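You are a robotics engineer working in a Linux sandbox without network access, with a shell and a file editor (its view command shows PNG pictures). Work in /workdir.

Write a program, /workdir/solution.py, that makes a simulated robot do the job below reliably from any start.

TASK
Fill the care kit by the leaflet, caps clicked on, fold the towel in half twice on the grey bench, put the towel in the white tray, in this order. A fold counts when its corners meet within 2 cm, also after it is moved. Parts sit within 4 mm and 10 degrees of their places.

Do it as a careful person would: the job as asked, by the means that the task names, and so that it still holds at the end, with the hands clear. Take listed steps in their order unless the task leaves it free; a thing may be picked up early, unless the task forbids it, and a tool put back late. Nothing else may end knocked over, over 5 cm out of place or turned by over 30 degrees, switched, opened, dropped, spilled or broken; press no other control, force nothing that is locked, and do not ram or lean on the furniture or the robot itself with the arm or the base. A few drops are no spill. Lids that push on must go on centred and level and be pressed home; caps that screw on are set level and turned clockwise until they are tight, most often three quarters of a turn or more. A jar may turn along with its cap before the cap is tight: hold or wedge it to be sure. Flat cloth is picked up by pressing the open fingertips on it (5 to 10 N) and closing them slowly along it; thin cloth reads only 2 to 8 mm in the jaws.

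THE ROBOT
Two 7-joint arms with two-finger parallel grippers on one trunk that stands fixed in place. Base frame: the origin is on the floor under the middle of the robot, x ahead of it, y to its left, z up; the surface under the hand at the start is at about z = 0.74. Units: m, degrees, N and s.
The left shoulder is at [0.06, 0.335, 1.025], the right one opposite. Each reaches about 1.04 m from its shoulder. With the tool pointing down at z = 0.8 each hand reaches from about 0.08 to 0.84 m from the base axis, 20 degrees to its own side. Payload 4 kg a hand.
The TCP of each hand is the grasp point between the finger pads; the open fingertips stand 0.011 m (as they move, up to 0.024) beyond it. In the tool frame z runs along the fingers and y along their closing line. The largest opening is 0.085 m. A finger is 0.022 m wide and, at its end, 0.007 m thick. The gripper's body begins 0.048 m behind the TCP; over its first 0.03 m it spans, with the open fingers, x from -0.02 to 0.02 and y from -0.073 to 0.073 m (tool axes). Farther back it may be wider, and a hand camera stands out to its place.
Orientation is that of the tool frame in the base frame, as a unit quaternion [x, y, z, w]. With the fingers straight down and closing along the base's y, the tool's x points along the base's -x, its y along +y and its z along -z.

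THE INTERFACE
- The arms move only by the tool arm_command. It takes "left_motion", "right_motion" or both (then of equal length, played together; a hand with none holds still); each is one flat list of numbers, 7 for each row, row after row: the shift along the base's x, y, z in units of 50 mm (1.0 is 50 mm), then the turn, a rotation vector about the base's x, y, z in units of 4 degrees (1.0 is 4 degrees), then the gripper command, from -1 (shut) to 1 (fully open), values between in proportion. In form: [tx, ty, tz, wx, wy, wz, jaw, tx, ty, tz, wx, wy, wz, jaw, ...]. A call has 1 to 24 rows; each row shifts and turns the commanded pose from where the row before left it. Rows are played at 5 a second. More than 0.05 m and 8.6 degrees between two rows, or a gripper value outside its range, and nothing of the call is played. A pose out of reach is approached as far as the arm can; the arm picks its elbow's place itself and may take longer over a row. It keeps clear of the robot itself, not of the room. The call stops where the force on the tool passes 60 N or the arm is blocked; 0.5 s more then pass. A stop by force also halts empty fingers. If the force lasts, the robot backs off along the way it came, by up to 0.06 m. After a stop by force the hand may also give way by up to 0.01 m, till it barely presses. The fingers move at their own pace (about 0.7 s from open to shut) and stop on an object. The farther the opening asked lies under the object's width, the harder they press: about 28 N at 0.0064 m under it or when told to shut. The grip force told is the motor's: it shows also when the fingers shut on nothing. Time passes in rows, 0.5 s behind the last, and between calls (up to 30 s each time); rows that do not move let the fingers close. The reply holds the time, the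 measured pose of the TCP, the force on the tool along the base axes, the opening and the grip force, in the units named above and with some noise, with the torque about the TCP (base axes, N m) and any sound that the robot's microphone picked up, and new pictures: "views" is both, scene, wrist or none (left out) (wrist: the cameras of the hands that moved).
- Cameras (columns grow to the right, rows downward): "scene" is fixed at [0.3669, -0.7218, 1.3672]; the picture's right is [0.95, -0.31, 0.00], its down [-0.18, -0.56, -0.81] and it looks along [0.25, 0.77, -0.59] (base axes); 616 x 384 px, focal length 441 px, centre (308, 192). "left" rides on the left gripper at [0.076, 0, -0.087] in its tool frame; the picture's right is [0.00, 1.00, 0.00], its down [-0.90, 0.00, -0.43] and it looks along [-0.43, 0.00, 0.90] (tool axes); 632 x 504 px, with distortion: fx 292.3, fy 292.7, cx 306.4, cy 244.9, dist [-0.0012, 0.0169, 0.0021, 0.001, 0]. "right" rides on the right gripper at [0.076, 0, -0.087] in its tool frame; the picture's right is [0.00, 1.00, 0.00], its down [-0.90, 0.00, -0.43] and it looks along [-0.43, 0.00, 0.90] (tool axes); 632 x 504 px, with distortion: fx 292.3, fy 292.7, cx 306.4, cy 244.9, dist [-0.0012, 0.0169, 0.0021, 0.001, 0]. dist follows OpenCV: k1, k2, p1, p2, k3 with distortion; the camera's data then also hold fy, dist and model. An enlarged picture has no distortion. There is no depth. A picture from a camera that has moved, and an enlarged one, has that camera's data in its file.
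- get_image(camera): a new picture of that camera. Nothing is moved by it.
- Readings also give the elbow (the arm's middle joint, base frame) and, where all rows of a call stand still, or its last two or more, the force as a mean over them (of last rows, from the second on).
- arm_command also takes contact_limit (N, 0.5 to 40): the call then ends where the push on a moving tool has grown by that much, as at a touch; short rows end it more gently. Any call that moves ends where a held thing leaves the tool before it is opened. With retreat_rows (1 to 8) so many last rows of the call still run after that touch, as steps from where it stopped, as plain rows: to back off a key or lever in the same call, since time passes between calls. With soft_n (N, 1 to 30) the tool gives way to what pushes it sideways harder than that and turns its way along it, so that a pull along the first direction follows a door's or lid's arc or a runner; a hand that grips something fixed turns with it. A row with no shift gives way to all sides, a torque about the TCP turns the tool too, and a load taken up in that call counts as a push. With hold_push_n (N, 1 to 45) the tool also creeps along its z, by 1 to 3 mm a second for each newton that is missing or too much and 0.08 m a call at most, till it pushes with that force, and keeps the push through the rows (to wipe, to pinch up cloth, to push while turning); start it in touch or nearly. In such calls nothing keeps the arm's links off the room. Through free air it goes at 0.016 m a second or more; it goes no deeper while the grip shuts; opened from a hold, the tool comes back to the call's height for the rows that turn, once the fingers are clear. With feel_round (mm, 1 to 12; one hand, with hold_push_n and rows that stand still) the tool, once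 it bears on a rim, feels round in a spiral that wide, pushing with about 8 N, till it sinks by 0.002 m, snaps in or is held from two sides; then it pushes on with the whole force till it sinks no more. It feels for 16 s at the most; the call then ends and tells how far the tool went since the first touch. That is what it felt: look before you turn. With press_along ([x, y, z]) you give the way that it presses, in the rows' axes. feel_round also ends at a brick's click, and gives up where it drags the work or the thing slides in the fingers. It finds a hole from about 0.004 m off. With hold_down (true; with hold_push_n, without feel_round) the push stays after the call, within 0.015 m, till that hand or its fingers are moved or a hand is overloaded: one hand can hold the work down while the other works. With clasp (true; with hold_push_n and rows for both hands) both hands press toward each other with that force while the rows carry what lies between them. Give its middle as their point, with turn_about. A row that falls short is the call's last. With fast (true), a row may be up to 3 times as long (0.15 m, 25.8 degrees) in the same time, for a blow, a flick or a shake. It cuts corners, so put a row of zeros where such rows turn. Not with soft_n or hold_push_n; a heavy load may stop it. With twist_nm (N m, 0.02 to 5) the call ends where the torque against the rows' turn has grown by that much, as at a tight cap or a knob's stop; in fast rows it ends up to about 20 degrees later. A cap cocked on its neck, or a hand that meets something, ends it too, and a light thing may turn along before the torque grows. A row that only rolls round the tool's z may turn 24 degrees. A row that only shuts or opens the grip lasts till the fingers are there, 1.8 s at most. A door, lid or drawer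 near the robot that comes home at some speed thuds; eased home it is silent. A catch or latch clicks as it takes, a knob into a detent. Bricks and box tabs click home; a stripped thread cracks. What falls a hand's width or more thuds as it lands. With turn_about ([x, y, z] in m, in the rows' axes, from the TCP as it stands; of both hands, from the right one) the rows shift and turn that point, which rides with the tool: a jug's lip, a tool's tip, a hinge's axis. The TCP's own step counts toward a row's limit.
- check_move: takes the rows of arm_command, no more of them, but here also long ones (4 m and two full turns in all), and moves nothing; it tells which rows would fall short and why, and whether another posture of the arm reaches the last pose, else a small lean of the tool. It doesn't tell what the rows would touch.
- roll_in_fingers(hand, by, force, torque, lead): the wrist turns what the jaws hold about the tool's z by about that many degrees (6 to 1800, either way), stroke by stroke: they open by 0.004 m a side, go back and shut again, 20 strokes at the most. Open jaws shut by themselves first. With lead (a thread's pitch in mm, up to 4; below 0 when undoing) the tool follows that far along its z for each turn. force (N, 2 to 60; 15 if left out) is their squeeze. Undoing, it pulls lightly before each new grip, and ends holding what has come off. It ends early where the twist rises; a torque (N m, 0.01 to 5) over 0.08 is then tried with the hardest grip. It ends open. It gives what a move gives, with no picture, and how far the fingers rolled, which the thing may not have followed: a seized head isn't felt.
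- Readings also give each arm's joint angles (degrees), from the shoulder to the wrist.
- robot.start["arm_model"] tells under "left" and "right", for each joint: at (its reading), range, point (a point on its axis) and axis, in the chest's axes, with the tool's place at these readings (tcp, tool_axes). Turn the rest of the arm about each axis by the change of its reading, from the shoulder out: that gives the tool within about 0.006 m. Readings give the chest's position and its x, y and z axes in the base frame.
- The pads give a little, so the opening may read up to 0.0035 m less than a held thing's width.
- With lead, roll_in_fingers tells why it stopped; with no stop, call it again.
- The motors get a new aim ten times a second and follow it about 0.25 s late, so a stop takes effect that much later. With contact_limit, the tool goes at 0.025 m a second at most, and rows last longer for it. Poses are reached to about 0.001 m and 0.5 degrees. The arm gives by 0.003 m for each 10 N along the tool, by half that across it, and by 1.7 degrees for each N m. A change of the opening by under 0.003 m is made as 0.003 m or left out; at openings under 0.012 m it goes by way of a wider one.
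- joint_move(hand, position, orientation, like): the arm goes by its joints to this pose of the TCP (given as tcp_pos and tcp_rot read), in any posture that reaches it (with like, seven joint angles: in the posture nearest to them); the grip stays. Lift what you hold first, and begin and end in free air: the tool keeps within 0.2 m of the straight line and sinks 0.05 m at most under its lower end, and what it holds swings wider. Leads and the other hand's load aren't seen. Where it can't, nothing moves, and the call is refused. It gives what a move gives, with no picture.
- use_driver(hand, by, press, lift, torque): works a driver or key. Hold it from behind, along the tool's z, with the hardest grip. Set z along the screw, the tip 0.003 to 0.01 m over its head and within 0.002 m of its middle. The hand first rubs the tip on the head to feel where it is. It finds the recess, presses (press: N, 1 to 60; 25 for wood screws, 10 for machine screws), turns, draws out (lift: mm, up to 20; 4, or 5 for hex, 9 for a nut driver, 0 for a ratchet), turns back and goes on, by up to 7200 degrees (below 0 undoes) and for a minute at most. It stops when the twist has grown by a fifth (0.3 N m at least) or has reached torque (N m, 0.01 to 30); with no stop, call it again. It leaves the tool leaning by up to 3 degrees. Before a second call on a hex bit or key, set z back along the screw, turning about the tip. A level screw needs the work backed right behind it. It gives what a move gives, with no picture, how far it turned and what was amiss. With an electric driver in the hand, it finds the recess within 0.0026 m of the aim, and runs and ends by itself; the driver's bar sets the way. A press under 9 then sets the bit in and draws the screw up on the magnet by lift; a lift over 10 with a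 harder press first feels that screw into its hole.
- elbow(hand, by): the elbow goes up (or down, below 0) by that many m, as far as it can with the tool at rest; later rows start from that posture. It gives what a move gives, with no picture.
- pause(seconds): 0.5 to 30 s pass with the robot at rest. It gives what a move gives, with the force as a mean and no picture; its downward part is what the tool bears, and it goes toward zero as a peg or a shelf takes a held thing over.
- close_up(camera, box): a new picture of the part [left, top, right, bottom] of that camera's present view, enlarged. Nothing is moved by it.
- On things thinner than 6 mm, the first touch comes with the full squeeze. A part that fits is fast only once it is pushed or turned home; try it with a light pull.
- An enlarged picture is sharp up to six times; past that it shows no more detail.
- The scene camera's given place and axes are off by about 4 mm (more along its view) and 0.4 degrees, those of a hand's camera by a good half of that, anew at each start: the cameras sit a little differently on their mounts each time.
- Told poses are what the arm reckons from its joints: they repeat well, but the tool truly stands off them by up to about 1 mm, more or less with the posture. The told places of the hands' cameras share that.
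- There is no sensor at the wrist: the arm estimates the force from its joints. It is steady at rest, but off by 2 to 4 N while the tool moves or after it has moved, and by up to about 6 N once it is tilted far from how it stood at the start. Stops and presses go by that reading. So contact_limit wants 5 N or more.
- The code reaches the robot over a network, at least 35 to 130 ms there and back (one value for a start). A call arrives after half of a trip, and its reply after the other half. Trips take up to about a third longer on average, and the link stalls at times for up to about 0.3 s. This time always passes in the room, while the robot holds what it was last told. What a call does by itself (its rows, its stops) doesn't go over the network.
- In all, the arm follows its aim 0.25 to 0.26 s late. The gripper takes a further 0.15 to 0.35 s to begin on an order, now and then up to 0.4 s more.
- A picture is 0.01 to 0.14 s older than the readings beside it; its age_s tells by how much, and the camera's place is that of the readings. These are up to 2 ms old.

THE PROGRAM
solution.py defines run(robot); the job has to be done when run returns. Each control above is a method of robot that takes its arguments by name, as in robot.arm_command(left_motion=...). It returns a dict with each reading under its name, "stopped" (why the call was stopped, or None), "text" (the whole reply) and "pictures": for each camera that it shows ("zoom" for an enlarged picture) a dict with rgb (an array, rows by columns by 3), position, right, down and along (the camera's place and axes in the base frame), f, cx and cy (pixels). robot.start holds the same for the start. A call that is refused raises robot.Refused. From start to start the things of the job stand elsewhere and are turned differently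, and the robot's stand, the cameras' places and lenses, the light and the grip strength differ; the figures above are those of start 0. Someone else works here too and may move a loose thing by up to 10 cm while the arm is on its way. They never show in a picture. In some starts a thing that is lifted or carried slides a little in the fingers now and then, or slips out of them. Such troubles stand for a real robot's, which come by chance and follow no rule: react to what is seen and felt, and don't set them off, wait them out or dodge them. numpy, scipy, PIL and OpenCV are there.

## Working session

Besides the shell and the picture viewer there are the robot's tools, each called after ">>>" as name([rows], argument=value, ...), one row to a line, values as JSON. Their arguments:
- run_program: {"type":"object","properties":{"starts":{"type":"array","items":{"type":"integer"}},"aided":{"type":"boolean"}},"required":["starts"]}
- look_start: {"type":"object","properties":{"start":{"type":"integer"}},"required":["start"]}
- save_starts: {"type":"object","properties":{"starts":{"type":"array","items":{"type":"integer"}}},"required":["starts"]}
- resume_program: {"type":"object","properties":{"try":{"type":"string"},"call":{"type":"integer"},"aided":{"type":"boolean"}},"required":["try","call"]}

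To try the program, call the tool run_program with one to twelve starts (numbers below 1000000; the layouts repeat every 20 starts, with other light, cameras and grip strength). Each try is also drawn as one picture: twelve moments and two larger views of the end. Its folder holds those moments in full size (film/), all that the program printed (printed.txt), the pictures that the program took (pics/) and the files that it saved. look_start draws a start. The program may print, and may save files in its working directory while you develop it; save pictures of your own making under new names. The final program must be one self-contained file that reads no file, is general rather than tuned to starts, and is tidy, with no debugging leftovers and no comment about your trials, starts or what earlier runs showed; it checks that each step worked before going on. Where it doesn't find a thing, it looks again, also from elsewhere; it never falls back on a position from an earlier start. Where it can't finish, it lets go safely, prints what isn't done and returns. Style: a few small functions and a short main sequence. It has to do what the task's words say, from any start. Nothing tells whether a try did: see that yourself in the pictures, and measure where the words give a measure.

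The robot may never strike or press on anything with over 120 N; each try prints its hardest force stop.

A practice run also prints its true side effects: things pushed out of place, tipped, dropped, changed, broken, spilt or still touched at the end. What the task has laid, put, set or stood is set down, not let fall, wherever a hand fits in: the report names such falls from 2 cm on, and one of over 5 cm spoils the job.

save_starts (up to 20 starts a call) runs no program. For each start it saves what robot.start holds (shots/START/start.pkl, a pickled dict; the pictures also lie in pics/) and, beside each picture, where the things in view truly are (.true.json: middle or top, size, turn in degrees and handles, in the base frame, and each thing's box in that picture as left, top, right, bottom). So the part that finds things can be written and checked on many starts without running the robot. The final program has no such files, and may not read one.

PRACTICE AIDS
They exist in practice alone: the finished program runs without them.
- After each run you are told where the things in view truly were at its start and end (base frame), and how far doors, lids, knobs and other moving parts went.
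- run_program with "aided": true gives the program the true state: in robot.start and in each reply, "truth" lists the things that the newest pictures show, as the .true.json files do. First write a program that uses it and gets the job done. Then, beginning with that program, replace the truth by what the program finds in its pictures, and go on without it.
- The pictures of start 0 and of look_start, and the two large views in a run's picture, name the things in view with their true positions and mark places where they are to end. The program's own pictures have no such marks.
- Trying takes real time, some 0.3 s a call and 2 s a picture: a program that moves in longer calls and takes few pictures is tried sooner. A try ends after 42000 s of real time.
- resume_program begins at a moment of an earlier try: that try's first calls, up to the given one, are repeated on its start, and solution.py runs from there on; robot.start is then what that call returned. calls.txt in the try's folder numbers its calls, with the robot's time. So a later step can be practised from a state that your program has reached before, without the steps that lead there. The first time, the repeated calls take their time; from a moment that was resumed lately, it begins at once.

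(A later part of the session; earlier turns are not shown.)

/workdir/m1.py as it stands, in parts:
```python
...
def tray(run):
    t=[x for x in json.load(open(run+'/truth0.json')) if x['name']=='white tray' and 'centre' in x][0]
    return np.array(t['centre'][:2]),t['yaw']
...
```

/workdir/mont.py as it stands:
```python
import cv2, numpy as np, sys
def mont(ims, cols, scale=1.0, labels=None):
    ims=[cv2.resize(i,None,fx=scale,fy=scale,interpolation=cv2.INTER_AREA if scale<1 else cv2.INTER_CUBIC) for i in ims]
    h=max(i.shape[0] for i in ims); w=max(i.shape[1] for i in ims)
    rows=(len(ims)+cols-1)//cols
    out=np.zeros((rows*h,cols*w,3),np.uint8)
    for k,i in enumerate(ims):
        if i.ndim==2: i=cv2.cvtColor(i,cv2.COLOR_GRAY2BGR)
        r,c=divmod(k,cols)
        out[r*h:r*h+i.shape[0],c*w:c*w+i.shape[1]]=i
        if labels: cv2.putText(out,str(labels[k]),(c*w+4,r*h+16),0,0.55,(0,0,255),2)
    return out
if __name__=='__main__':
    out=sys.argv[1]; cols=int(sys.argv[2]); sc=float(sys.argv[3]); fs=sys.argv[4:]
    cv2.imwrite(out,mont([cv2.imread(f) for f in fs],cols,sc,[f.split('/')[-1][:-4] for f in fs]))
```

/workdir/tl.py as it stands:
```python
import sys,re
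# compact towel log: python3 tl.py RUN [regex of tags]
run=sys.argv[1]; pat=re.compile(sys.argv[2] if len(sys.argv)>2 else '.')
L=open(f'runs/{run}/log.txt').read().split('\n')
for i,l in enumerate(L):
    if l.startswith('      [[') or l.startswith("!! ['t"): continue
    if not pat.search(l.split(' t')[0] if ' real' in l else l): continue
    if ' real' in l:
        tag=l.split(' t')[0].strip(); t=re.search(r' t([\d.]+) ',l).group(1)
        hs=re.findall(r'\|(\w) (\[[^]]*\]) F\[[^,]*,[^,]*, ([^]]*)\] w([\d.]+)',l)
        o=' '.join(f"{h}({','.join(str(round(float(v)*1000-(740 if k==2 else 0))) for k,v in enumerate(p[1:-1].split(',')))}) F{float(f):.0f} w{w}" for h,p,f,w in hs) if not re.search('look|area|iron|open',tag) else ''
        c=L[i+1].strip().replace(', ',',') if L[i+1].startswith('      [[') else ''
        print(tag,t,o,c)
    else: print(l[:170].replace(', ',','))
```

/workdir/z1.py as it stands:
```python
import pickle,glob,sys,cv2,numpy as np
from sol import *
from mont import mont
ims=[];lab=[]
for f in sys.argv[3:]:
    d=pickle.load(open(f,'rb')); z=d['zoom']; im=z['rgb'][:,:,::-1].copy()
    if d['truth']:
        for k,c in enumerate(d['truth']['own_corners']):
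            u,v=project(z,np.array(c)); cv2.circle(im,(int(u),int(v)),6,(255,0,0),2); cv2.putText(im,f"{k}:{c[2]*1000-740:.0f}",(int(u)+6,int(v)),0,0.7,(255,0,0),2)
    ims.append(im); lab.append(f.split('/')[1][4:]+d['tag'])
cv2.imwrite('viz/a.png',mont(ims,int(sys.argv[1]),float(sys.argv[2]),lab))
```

View /workdir/viz/a.png

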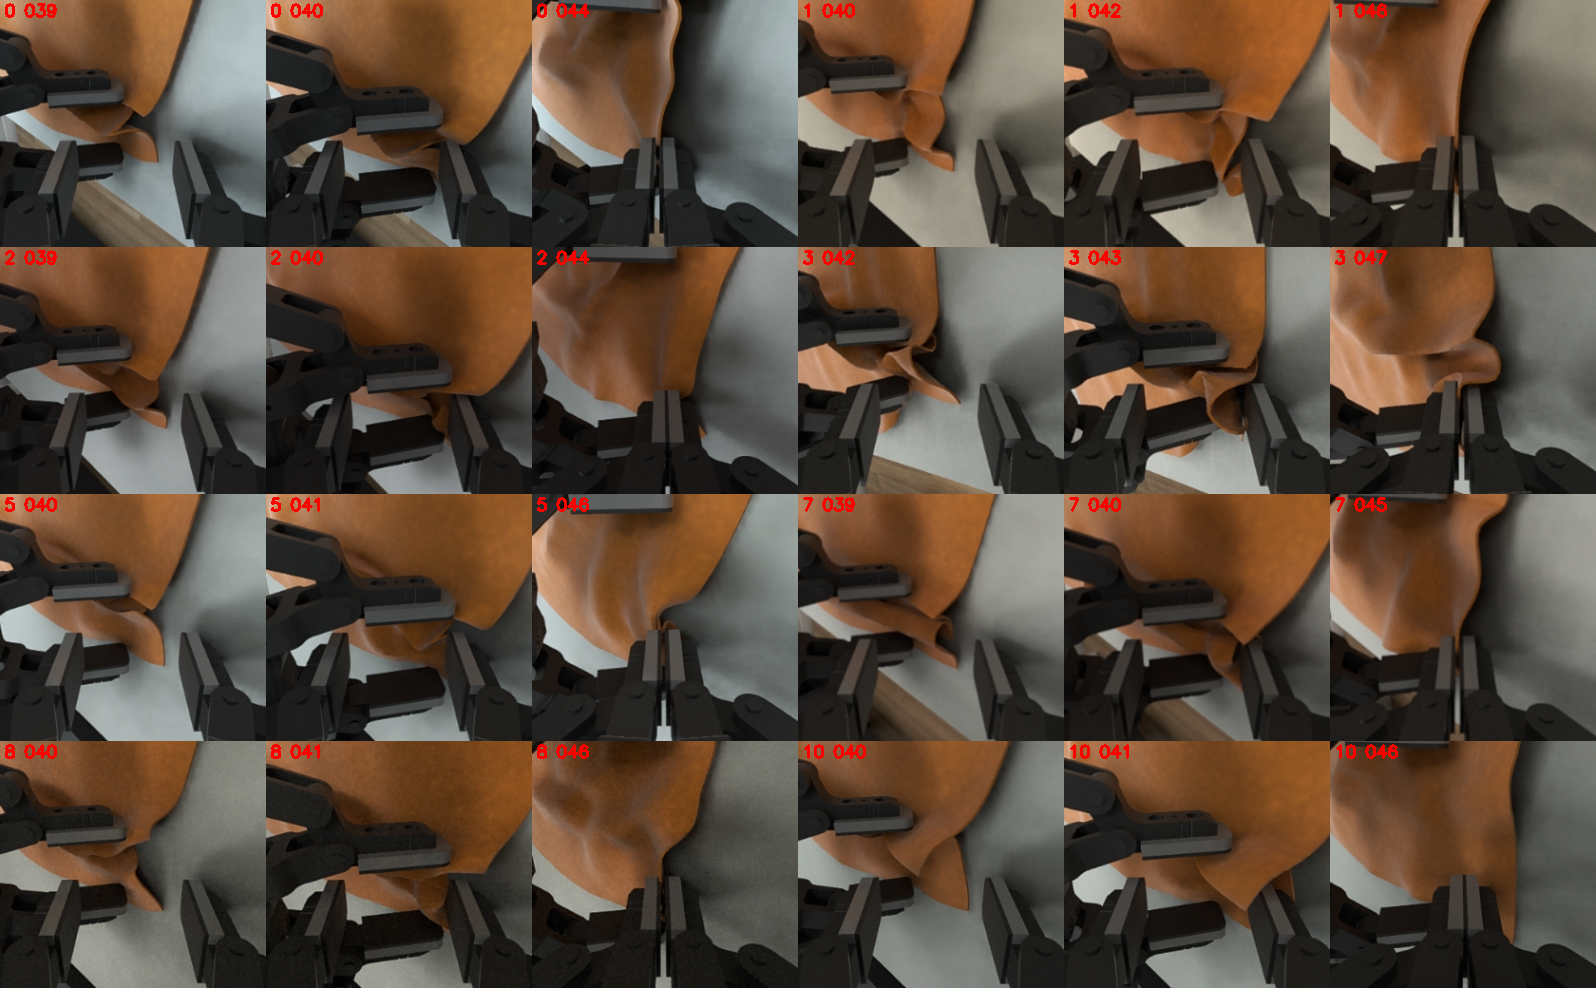

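```bash
cd /workdir && cat exp_towel5.py; for s in 7 10 11 13 18 19; do echo == $s; python3 tl.py 041_start$s . | tail -9 | cut -c1-190; done
```

```text
import sys; sys.path.insert(0,'/workdir')
import sol, dev, json
from sol import *
dev.install(sol)
def inspect(tw,hand,corner,out,tag):
    arms=tw.arms
    yaw=bearing(-out); e=easy_yaw(hand,corner); yaw=e+wrap(yaw-e)
    if abs(yaw-e)>140: yaw=e+np.sign(yaw-e)*140
    p=within_reach(hand,view_pose(hand,at_height(corner-out*0.015,BENCH_Z+0.005),0.2,yaw,0,14))
    arms.go(hand,p,step=0.05,rest=1,views='wrist'); shot(tw,hand,corner,out,tag)
def shot(tw,hand,corner,out,tag):
    arms=tw.arms; pic=dev.PICS[hand]
    u,v=project(pic,at_height(corner-out*0.015,BENCH_Z+0.005)); u=np.clip(u,100,532); v=np.clip(v,80,424)
    arms.picture(hand,[u-100,v-80,u+100,v+80]); dev.snap(arms,tag,hand,corner,out)
def run(robot):
    arms=Arms(robot); s=dev.start_no(); dev.watch(robot,arms); dev.count_pics(robot)
    bx,by=dev.BENCH[s%20]; no=STARTS.index(s) if s in STARTS else 0
    tw=Towel(arms,bx-0.396,by+0.6425); centre=dev.truth(robot.start,'towel')['centre'][:2]
    tw.look([0.5,0.12]); layers=1
    for cycle in range(2):
      try:
        backs=[(0.012,0.018,0.006),(0.018,0.006,0.012),(0.006,0.012,0.018)][(no//3+cycle)%3]; power=[1.15,1.4,1.7][(no+cycle)%3]
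        dev.log('CYCLE',cycle,backs,power)
        near=tw.spread_and_fold(centre,layers,backs,power); centre=tw.spot; layers=2
        for h in HANDS: shot(tw,h,near[h],unit([-1,SIDE[h]]),'f1')
        k=(no//2+cycle)%2
        P=tw.second_fold(*[(0.04,35,0.024,0.018,2.0),(0.028,35,0.024,0.018,1.5)][k]); dev.log('F2 variant',k); layers=4
        c=quad(tw.look(P+[0.07,0.07])[0]); tw.note('FOLD2'); dev.log('quad',(c*1000).round().tolist()); P=c[1]; centre=P+[0.07,0.07]
        out=unit(P-c[2]); arms.go('left',pose([0.42,0.55,1.05],180),step=0.05)
        inspect(tw,'right',P,out,'f2')
        ang=bearing(out); G=P-out*0.028; bite=OPEN
        hold=Hold(['right'],G,ang,0.,G,ang)
        arms.move(*tw.approach(hold,G,ang,bite),step=0.05); tw.pinch(hold,G,ang,np.zeros(2),bite); G=arms.pose['right'][:2].copy()
        tw.carry(hold.poses(G-out*0.01,ang,0.05),hold.poses(G-out*0.12,ang,0.22),speed=0.025); tw.note('carried')
        tw.carry(hold.poses(G-out*0.15,ang,0.19),hold.poses(G-out*0.04,ang,0.05),hold.poses(G,ang,0.008))
        tw.let_go(['right'],0.06)
        shot(tw,'right',P,out,'end')
        tw.note('END')
      except Spoilt as e: dev.log('SPOILT',e); tw.put_down(); layers=1
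      except Failed as e: dev.log('FAILED',e); return
      except robot.Refused as e: dev.log('REFUSED',e); return
STARTS=[0,1,2,5,6,7,8,10,11,13,18,19]
== 7
   corner right [([450.0,-41.0],98,0.46)]
down 508.2 l(474,186,24) F13 w44.3 r(472,-27,22) F7 w44.0 [[446,176,0],[681,149,4],[668,-65,4],[448,-48,18]] 0.75 0.767
shut 511.8 l(494,185,27) F13 w8.1 r(493,-25,25) F8 w2.8 [[486,176,1],[676,150,3],[664,-63,4],[490,-47,19]] 0.65 0.767
lifted 516.7 l(480,152,324) F-1 w3.7 r(481,-53,323) F-0 w2.8 [[476,142,297],[528,154,67],[490,-88,52],[479,-74,317]] 0.1 1.057
span 0.209
drawn 527.4 l(692,155,34) F9 w3.7 r(691,-54,29) F2 w2.8 [[688,146,8],[456,143,1],[452,-85,1],[688,-75,23]] 0.74 0.764
laid 527.4 l(692,155,34) F9 w3.7 r(691,-54,29) F2 w2.8 [[688,146,8],[456,143,1],[452,-85,1],[688,-75,23]] 0.74 0.764
open 532.1  [[716,134,28],[456,143,1],[453,-84,1],[728,-66,17]] 0.78 0.771
FAILED the towel could not be spread out
== 10
   corner left [([338.0,93.0],79,0.29)]
down 388.9 l(356,76,24) F15 w44.0 r(354,-56,24) F10 w45.5 [[525,123,1],[331,95,0],[383,-65,0],[503,-123,4]] 0.52 0.765
shut 396.0 l(379,75,26) F10 w2.9 r(373,-55,28) F13 w5.5 [[519,124,1],[367,91,4],[385,-63,0],[502,-125,4]] 0.47 0.768
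lifted 400.7 l(282,80,324) F2 w2.9 r(282,-47,325) F-2 w2.9 [[257,90,52],[267,93,295],[235,-53,273],[318,-52,82]] 0.15 1.066
span 0.132
drawn 411.9 l(530,88,29) F2 w2.9 r(531,-47,33) F7 w2.9 [[311,142,2],[517,99,7],[516,-63,32],[366,-129,9]] 0.5 0.783
laid 411.9 l(530,88,29) F2 w2.9 r(531,-47,33) F7 w2.9 [[311,142,2],[517,99,7],[516,-63,32],[366,-129,9]] 0.5 0.783
open 417.1  [[310,141,2],[486,94,9],[486,-62,26],[366,-129,8]] 0.51 0.782
FAILED the towel could not be spread out
== 11
   corner left [([551.0,-55.0],90,0.97)]
down 367.2 l(537,-36,23) F7 w44.5 r(342,-22,24) F14 w35.4 [[383,103,4],[458,-2,11],[550,-60,16],[298,-14,19]] 0.53 0.779
shut 370.1 l(539,-16,26) F5 w3.7 r(344,0,27) F11 w7.1 [[383,103,4],[462,1,11],[555,-18,12],[304,-6,18]] 0.46 0.779
lifted 375.7 l(282,136,325) F-1 w3.1 r(282,-53,325) F-1 w2.4 [[276,-112,44],[292,158,68],[283,150,311],[296,-87,306]] 0.12 1.062
span 0.201
drawn 387.2 l(530,151,29) F-1 w3.1 r(530,-54,30) F5 w2.4 [[270,-115,11],[281,176,1],[530,163,13],[536,-86,20]] 0.88 0.765
laid 387.2 l(530,151,29) F-1 w3.1 r(530,-54,30) F5 w2.4 [[270,-115,11],[281,176,1],[530,163,13],[536,-86,20]] 0.88 0.765
open 390.8  [[270,-115,12],[281,176,1],[568,171,7],[547,-92,19]] 0.94 0.759
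FAILED the towel could not be spread out
== 13
regrip6 502.4 l(627,249,29) F-2 w10.8 r(623,-10,30) F-1 w1.5 [[392,321,2],[356,35,8],[623,-22,17],[631,257,20]] 0.93 0.767
sprung 505.1 l(611,249,25) F-3 w56.0 r(623,-10,30) F-1 w1.5 [[392,321,2],[356,34,8],[623,-22,17],[636,257,20]] 0.94 0.767
regrip12 508.3 l(632,250,29) F-1 w1.5 r(623,-10,30) F-1 w1.5 [[397,323,2],[357,37,8],[623,-22,17],[632,256,32]] 0.95 0.772
arc 511.5 l(523,249,132) F-1 w1.5 r(514,-10,133) F-0 w1.5 [[401,321,2],[354,37,8],[514,-22,120],[523,257,135]] 0.6 0.875
   corner left []
   corner right []
laid 514.5 l(632,249,33) F-2 w1.5 r(623,-10,33) F-0 w1.5 [[399,321,2],[358,36,8],[623,-22,20],[632,256,35]] 0.94 0.775
open 518.0  [[399,321,2],[358,36,8],[638,-28,5],[674,259,1]] 0.98 0.754
FAILED the towel could not be spread out
== 18
   corner left [([338.0,174.0],86,0.94)]
down 535.6 l(361,189,23) F13 w44.9 r(597,167,25) F6 w44.6 [[344,415,2],[349,208,1],[612,163,8],[563,390,7]] 0.73 0.757
shut 538.4 l(364,209,26) F10 w8.3 r(600,188,28) F8 w3.6 [[344,408,2],[353,207,1],[627,187,15],[562,385,6]] 0.63 0.762
lifted 544.2 l(333,375,324) F-1 w4.3 r(335,144,325) F-2 w3.3 [[334,410,97],[331,382,297],[341,121,307],[376,200,104]] 0.15 1.06
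span 0.246
drawn 555.4 l(580,390,30) F-0 w4.3 r(581,143,32) F3 w3.3 [[396,418,6],[579,396,3],[589,128,1],[408,206,1]] 0.59 0.767
laid 555.4 l(580,390,30) F-0 w4.3 r(581,143,32) F3 w3.3 [[396,418,6],[579,396,3],[589,128,1],[408,206,1]] 0.59 0.767
open 559.0  [[406,427,6],[584,391,3],[559,125,6],[404,217,1]] 0.59 0.768
FAILED the towel could not be spread out
== 19
   corner right [([352.0,-27.0],81,0.79)]
down 334.7 l(353,114,24) F15 w45.1 r(368,-8,23) F6 w44.8 [[350,-26,1],[303,125,1],[472,198,1],[578,37,5]] 0.6 0.771
shut 337.4 l(375,117,27) F10 w4.0 r(389,-5,26) F8 w8.3 [[388,-20,2],[348,120,1],[471,199,1],[572,34,4]] 0.51 0.773
lifted 342.2 l(332,172,325) F-0 w4.0 r(332,53,326) F-0 w2.4 [[332,38,302],[315,181,278],[349,134,83],[338,107,42]] 0.09 1.063
span 0.118
drawn 354.1 l(582,176,34) F9 w4.5 r(580,52,29) F1 w2.4 [[580,37,6],[553,185,16],[389,122,1],[341,99,1]] 0.5 0.778
laid 354.1 l(582,176,34) F9 w4.5 r(580,52,29) F1 w2.4 [[580,37,6],[553,185,16],[389,122,1],[341,99,1]] 0.5 0.778
open 358.3  [[594,37,14],[545,172,6],[389,122,1],[341,99,1]] 0.53 0.771
FAILED the towel could not be spread out
```

```bash
cd /workdir && for s in 0 1 2 5 6 7 8 10 11 13 18 19; do python3 tl.py 041_start$s . | grep -A9 '^FOLD2' | grep -E '^(FOLD2|shut|carried|END)' | head -4| cut -c1-170 | sed "s/^/$s /"; done; python3 z1.py 4 0.5 $(python3 - <<'E'
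import glob,pickle
print(' '.join([f for f in sorted(glob.glob('runs/041_start*/snap_*.pkl')) if pickle.load(open(f,'rb'))['tag'] in('f2','end')][:16]))
E
)
```

```text
7 FOLD2 284.5 l(439,70,350) F1 w85.3 r(481,-311,280) F-0 w83.7 [[431,-2,9],[441,-9,10],[475,-24,1],[438,10,3]] 0.26 0.777
7 shut 303.3 l(419,550,309) F1 w85.3 r(456,18,25) F10 w8.1 [[443,-2,18],[443,-2,41],[451,13,1],[447,11,13]] 0.21 0.781
7 carried 306.7 l(419,550,308) F0 w85.3 r(541,98,242) F-1 w7.7 [[529,80,235],[529,79,258],[536,94,218],[533,92,230]] 0.15 0.998
7 END 314.3 l(419,550,308) F1 w85.3 r(454,18,122) F0 w60.1 [[430,6,16],[422,1,12],[455,-3,5],[437,20,12]] 0.24 0.772
10 FOLD2 144.7 l(284,69,353) F-0 w84.7 r(480,-311,279) F-1 w84.0 [[276,-5,7],[272,34,27],[274,-2,8],[305,11,4]] 0.24 0.776
10 shut 171.0 l(420,548,312) F1 w84.7 r(296,18,26) F10 w7.3 [[283,-7,8],[298,23,25],[293,11,32],[308,28,10]] 0.2 0.784
10 carried 174.4 l(420,548,312) F1 w84.7 r(383,97,244) F-0 w6.4 [[369,73,227],[385,101,243],[380,90,250],[395,107,228]] 0.15 1.0
10 END 182.0 l(420,548,312) F1 w84.7 r(296,14,122) F-1 w60.5 [[288,-13,11],[290,28,26],[270,1,24],[303,22,13]] 0.23 0.783
11 FOLD2 144.4 l(304,72,351) F-1 w85.3 r(478,-309,280) F1 w83.6 [[298,-4,3],[297,25,29],[407,9,5],[295,-4,5]] 0.26 0.769
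11 shut 166.3 l(421,549,309) F1 w85.3 r(317,18,25) F9 w4.4 [[300,0,15],[315,19,29],[378,10,4],[304,4,21]] 0.2 0.79
11 carried 169.8 l(421,549,309) F1 w85.3 r(400,101,245) F-0 w4.1 [[383,82,234],[398,102,248],[452,98,187],[386,87,241]] 0.13 1.008
11 END 177.5 l(421,549,309) F1 w85.3 r(315,17,123) F1 w60.5 [[302,-7,11],[301,28,36],[397,15,11],[307,-10,23]] 0.19 0.786
13 FOLD2 246.2 l(374,110,352) F-2 w84.8 r(480,-273,280) F-1 w83.2 [[380,36,2],[377,52,10],[367,39,4],[363,37,1]] 0.26 0.774
13 shut 271.6 l(421,550,309) F-1 w84.8 r(384,60,25) F9 w7.6 [[378,49,2],[383,60,17],[372,41,25],[366,42,2]] 0.21 0.788
13 carried 275.0 l(421,550,309) F-1 w84.8 r(466,144,244) F-1 w7.1 [[459,133,221],[464,145,235],[453,126,244],[448,127,220]] 0.14 0.998
13 END 282.5 l(421,550,309) F-1 w84.8 r(383,58,122) F-1 w60.3 [[379,35,4],[380,53,21],[368,33,18],[368,33,1]] 0.25 0.776
18 FOLD2 249.9 l(342,260,352) F-0 w84.8 r(480,-251,281) F1 w85.1 [[345,182,19],[384,228,4],[355,184,5],[331,195,1]] 0.28 0.775
18 shut 275.3 l(420,549,311) F-0 w84.8 r(353,208,27) F6 w6.3 [[349,201,15],[380,245,13],[342,198,2],[350,208,23]] 0.22 0.775
18 carried 278.7 l(420,549,311) F-0 w84.8 r(427,293,249) F-1 w5.9 [[425,288,235],[466,321,230],[420,287,223],[425,294,246]] 0.13 1.001
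18 END 286.2 l(420,549,311) F-1 w84.8 r(352,207,126) F0 w59.7 [[338,194,11],[387,231,15],[342,190,3],[328,202,5]] 0.23 0.782
19 FOLD2 130.2 l(359,167,352) F1 w85.1 r(480,-250,280) F-1 w85.1 [[351,91,3],[350,135,22],[408,145,3],[388,92,2]] 0.26 0.777
19 shut 149.2 l(420,550,310) F1 w85.1 r(372,117,24) F5 w26.4 [[364,93,25],[366,127,22],[403,149,12],[378,117,7]] 0.24 0.78
19 carried 152.6 l(420,550,310) F1 w85.1 r(448,207,244) F0 w4.0 [[429,189,250],[449,211,242],[483,234,216],[452,211,226]] 0.14 0.994
19 END 160.2 l(420,550,310) F1 w85.1 r(370,116,123) F-1 w60.0 [[352,89,27],[356,142,24],[409,144,16],[376,115,7]] 0.22 0.784
```

View /workdir/viz/a.png

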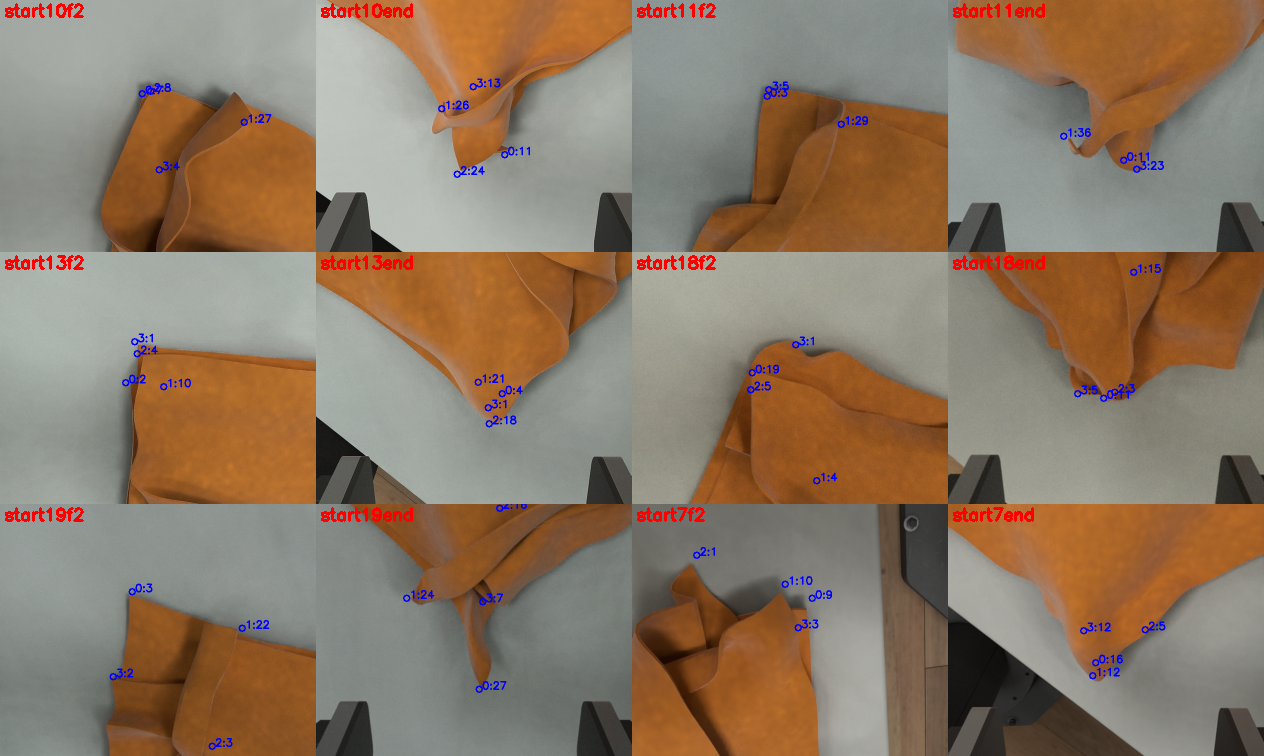

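```bash
cd /workdir
python3 mont.py viz/a.png 4 0.6 runs/040_start*/pics/001_left.png; grep -h survey runs/01[4-7]*/log.txt | head -20
```

```text
survey [ 0.535  -0.371   0.8601] [ 0.2  1.2 -0.3  0.4  2.9 -4.9] 0.95
survey [  0.5531  -0.3252 171.9739] [-0.9 -3.2 -2.8 -6.6  1.3  2.7] 0.94
survey [  0.5491  -0.3245 171.5574] [-1.5 -3.4 -3.1 -6.5  3.   4.7] 0.92
survey [  0.5331  -0.4179 346.4609] [-1.5  0.8  6.2  0.6  1.6  2.5] 0.96
survey [ 2.252000e-01 -3.806000e-01  2.632842e+02] [-0.6 -3.3 -6.5 -0.9  2.6  0.1] 0.43
survey [ 0.4182 -0.4036 83.3616] [ 0.2 -3.7 -6.6 -2.   1.  -1.5] 0.95
survey [ 5.645000e-01 -2.182000e-01  3.458514e+02] [-0.3 -0.2  0.8 -3.1 -1.5 -0.7] 0.92
survey [ 0.6273 -0.4264 75.2352] [ 2.1 -0.2  0.4 -5.6  2.1  1.3] 0.96
survey [ 0.361  -0.4774 16.0484] [ 0.8 -0.5  0.6 -2.  -9.9 13.7] 0.97
survey [ 0.3611 -0.4773 16.8733] [-0.6 -0.1  0.6 -0.8 -2.4  2.5] 0.97
survey [ 0.3611 -0.4774 16.9611] [-0.8 -1.5  0.2 -4.3 -1.2  0.6] 0.97
survey [ 0.3612 -0.4779 28.3287] [ -22.1    0.7    1.6   -4.   114.9 -160.2] 0.97
survey [ 0.361  -0.4774 17.0481] [-0.6 -1.1  0.5 -3.6 -1.1 -0.7] 0.97
survey [  0.4165  -0.3835 164.1864] [-0.5 -2.  -0.7 -7.  -5.1 15.2] 0.94
survey [0.4702, -0.3312, 338.9507] [-1.9 -1.9 -2.8  0.6  1.1  3.3] 0.97
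survey [0.3442, -0.4269, 350.1421] [ 0.9  1.8  2.6 -1.5  1.6  1.5] 0.97
survey [0.3657, -0.382, 342.5936] [ 0.6  1.4  2.4 -3.2  1.6  0.9] 0.94
survey [0.3658, -0.382, 342.588] [ 0.8  1.2  2.4 -3.5  1.5  1.2] 0.95
survey [0.3656, -0.382, 342.5922] [ 0.6  1.4  2.6 -3.1  1.8  1. ] 0.95
survey [0.3657, -0.382, 342.6366] [ 0.4  1.7  2.5 -2.   2.6  0.8] 0.96
```

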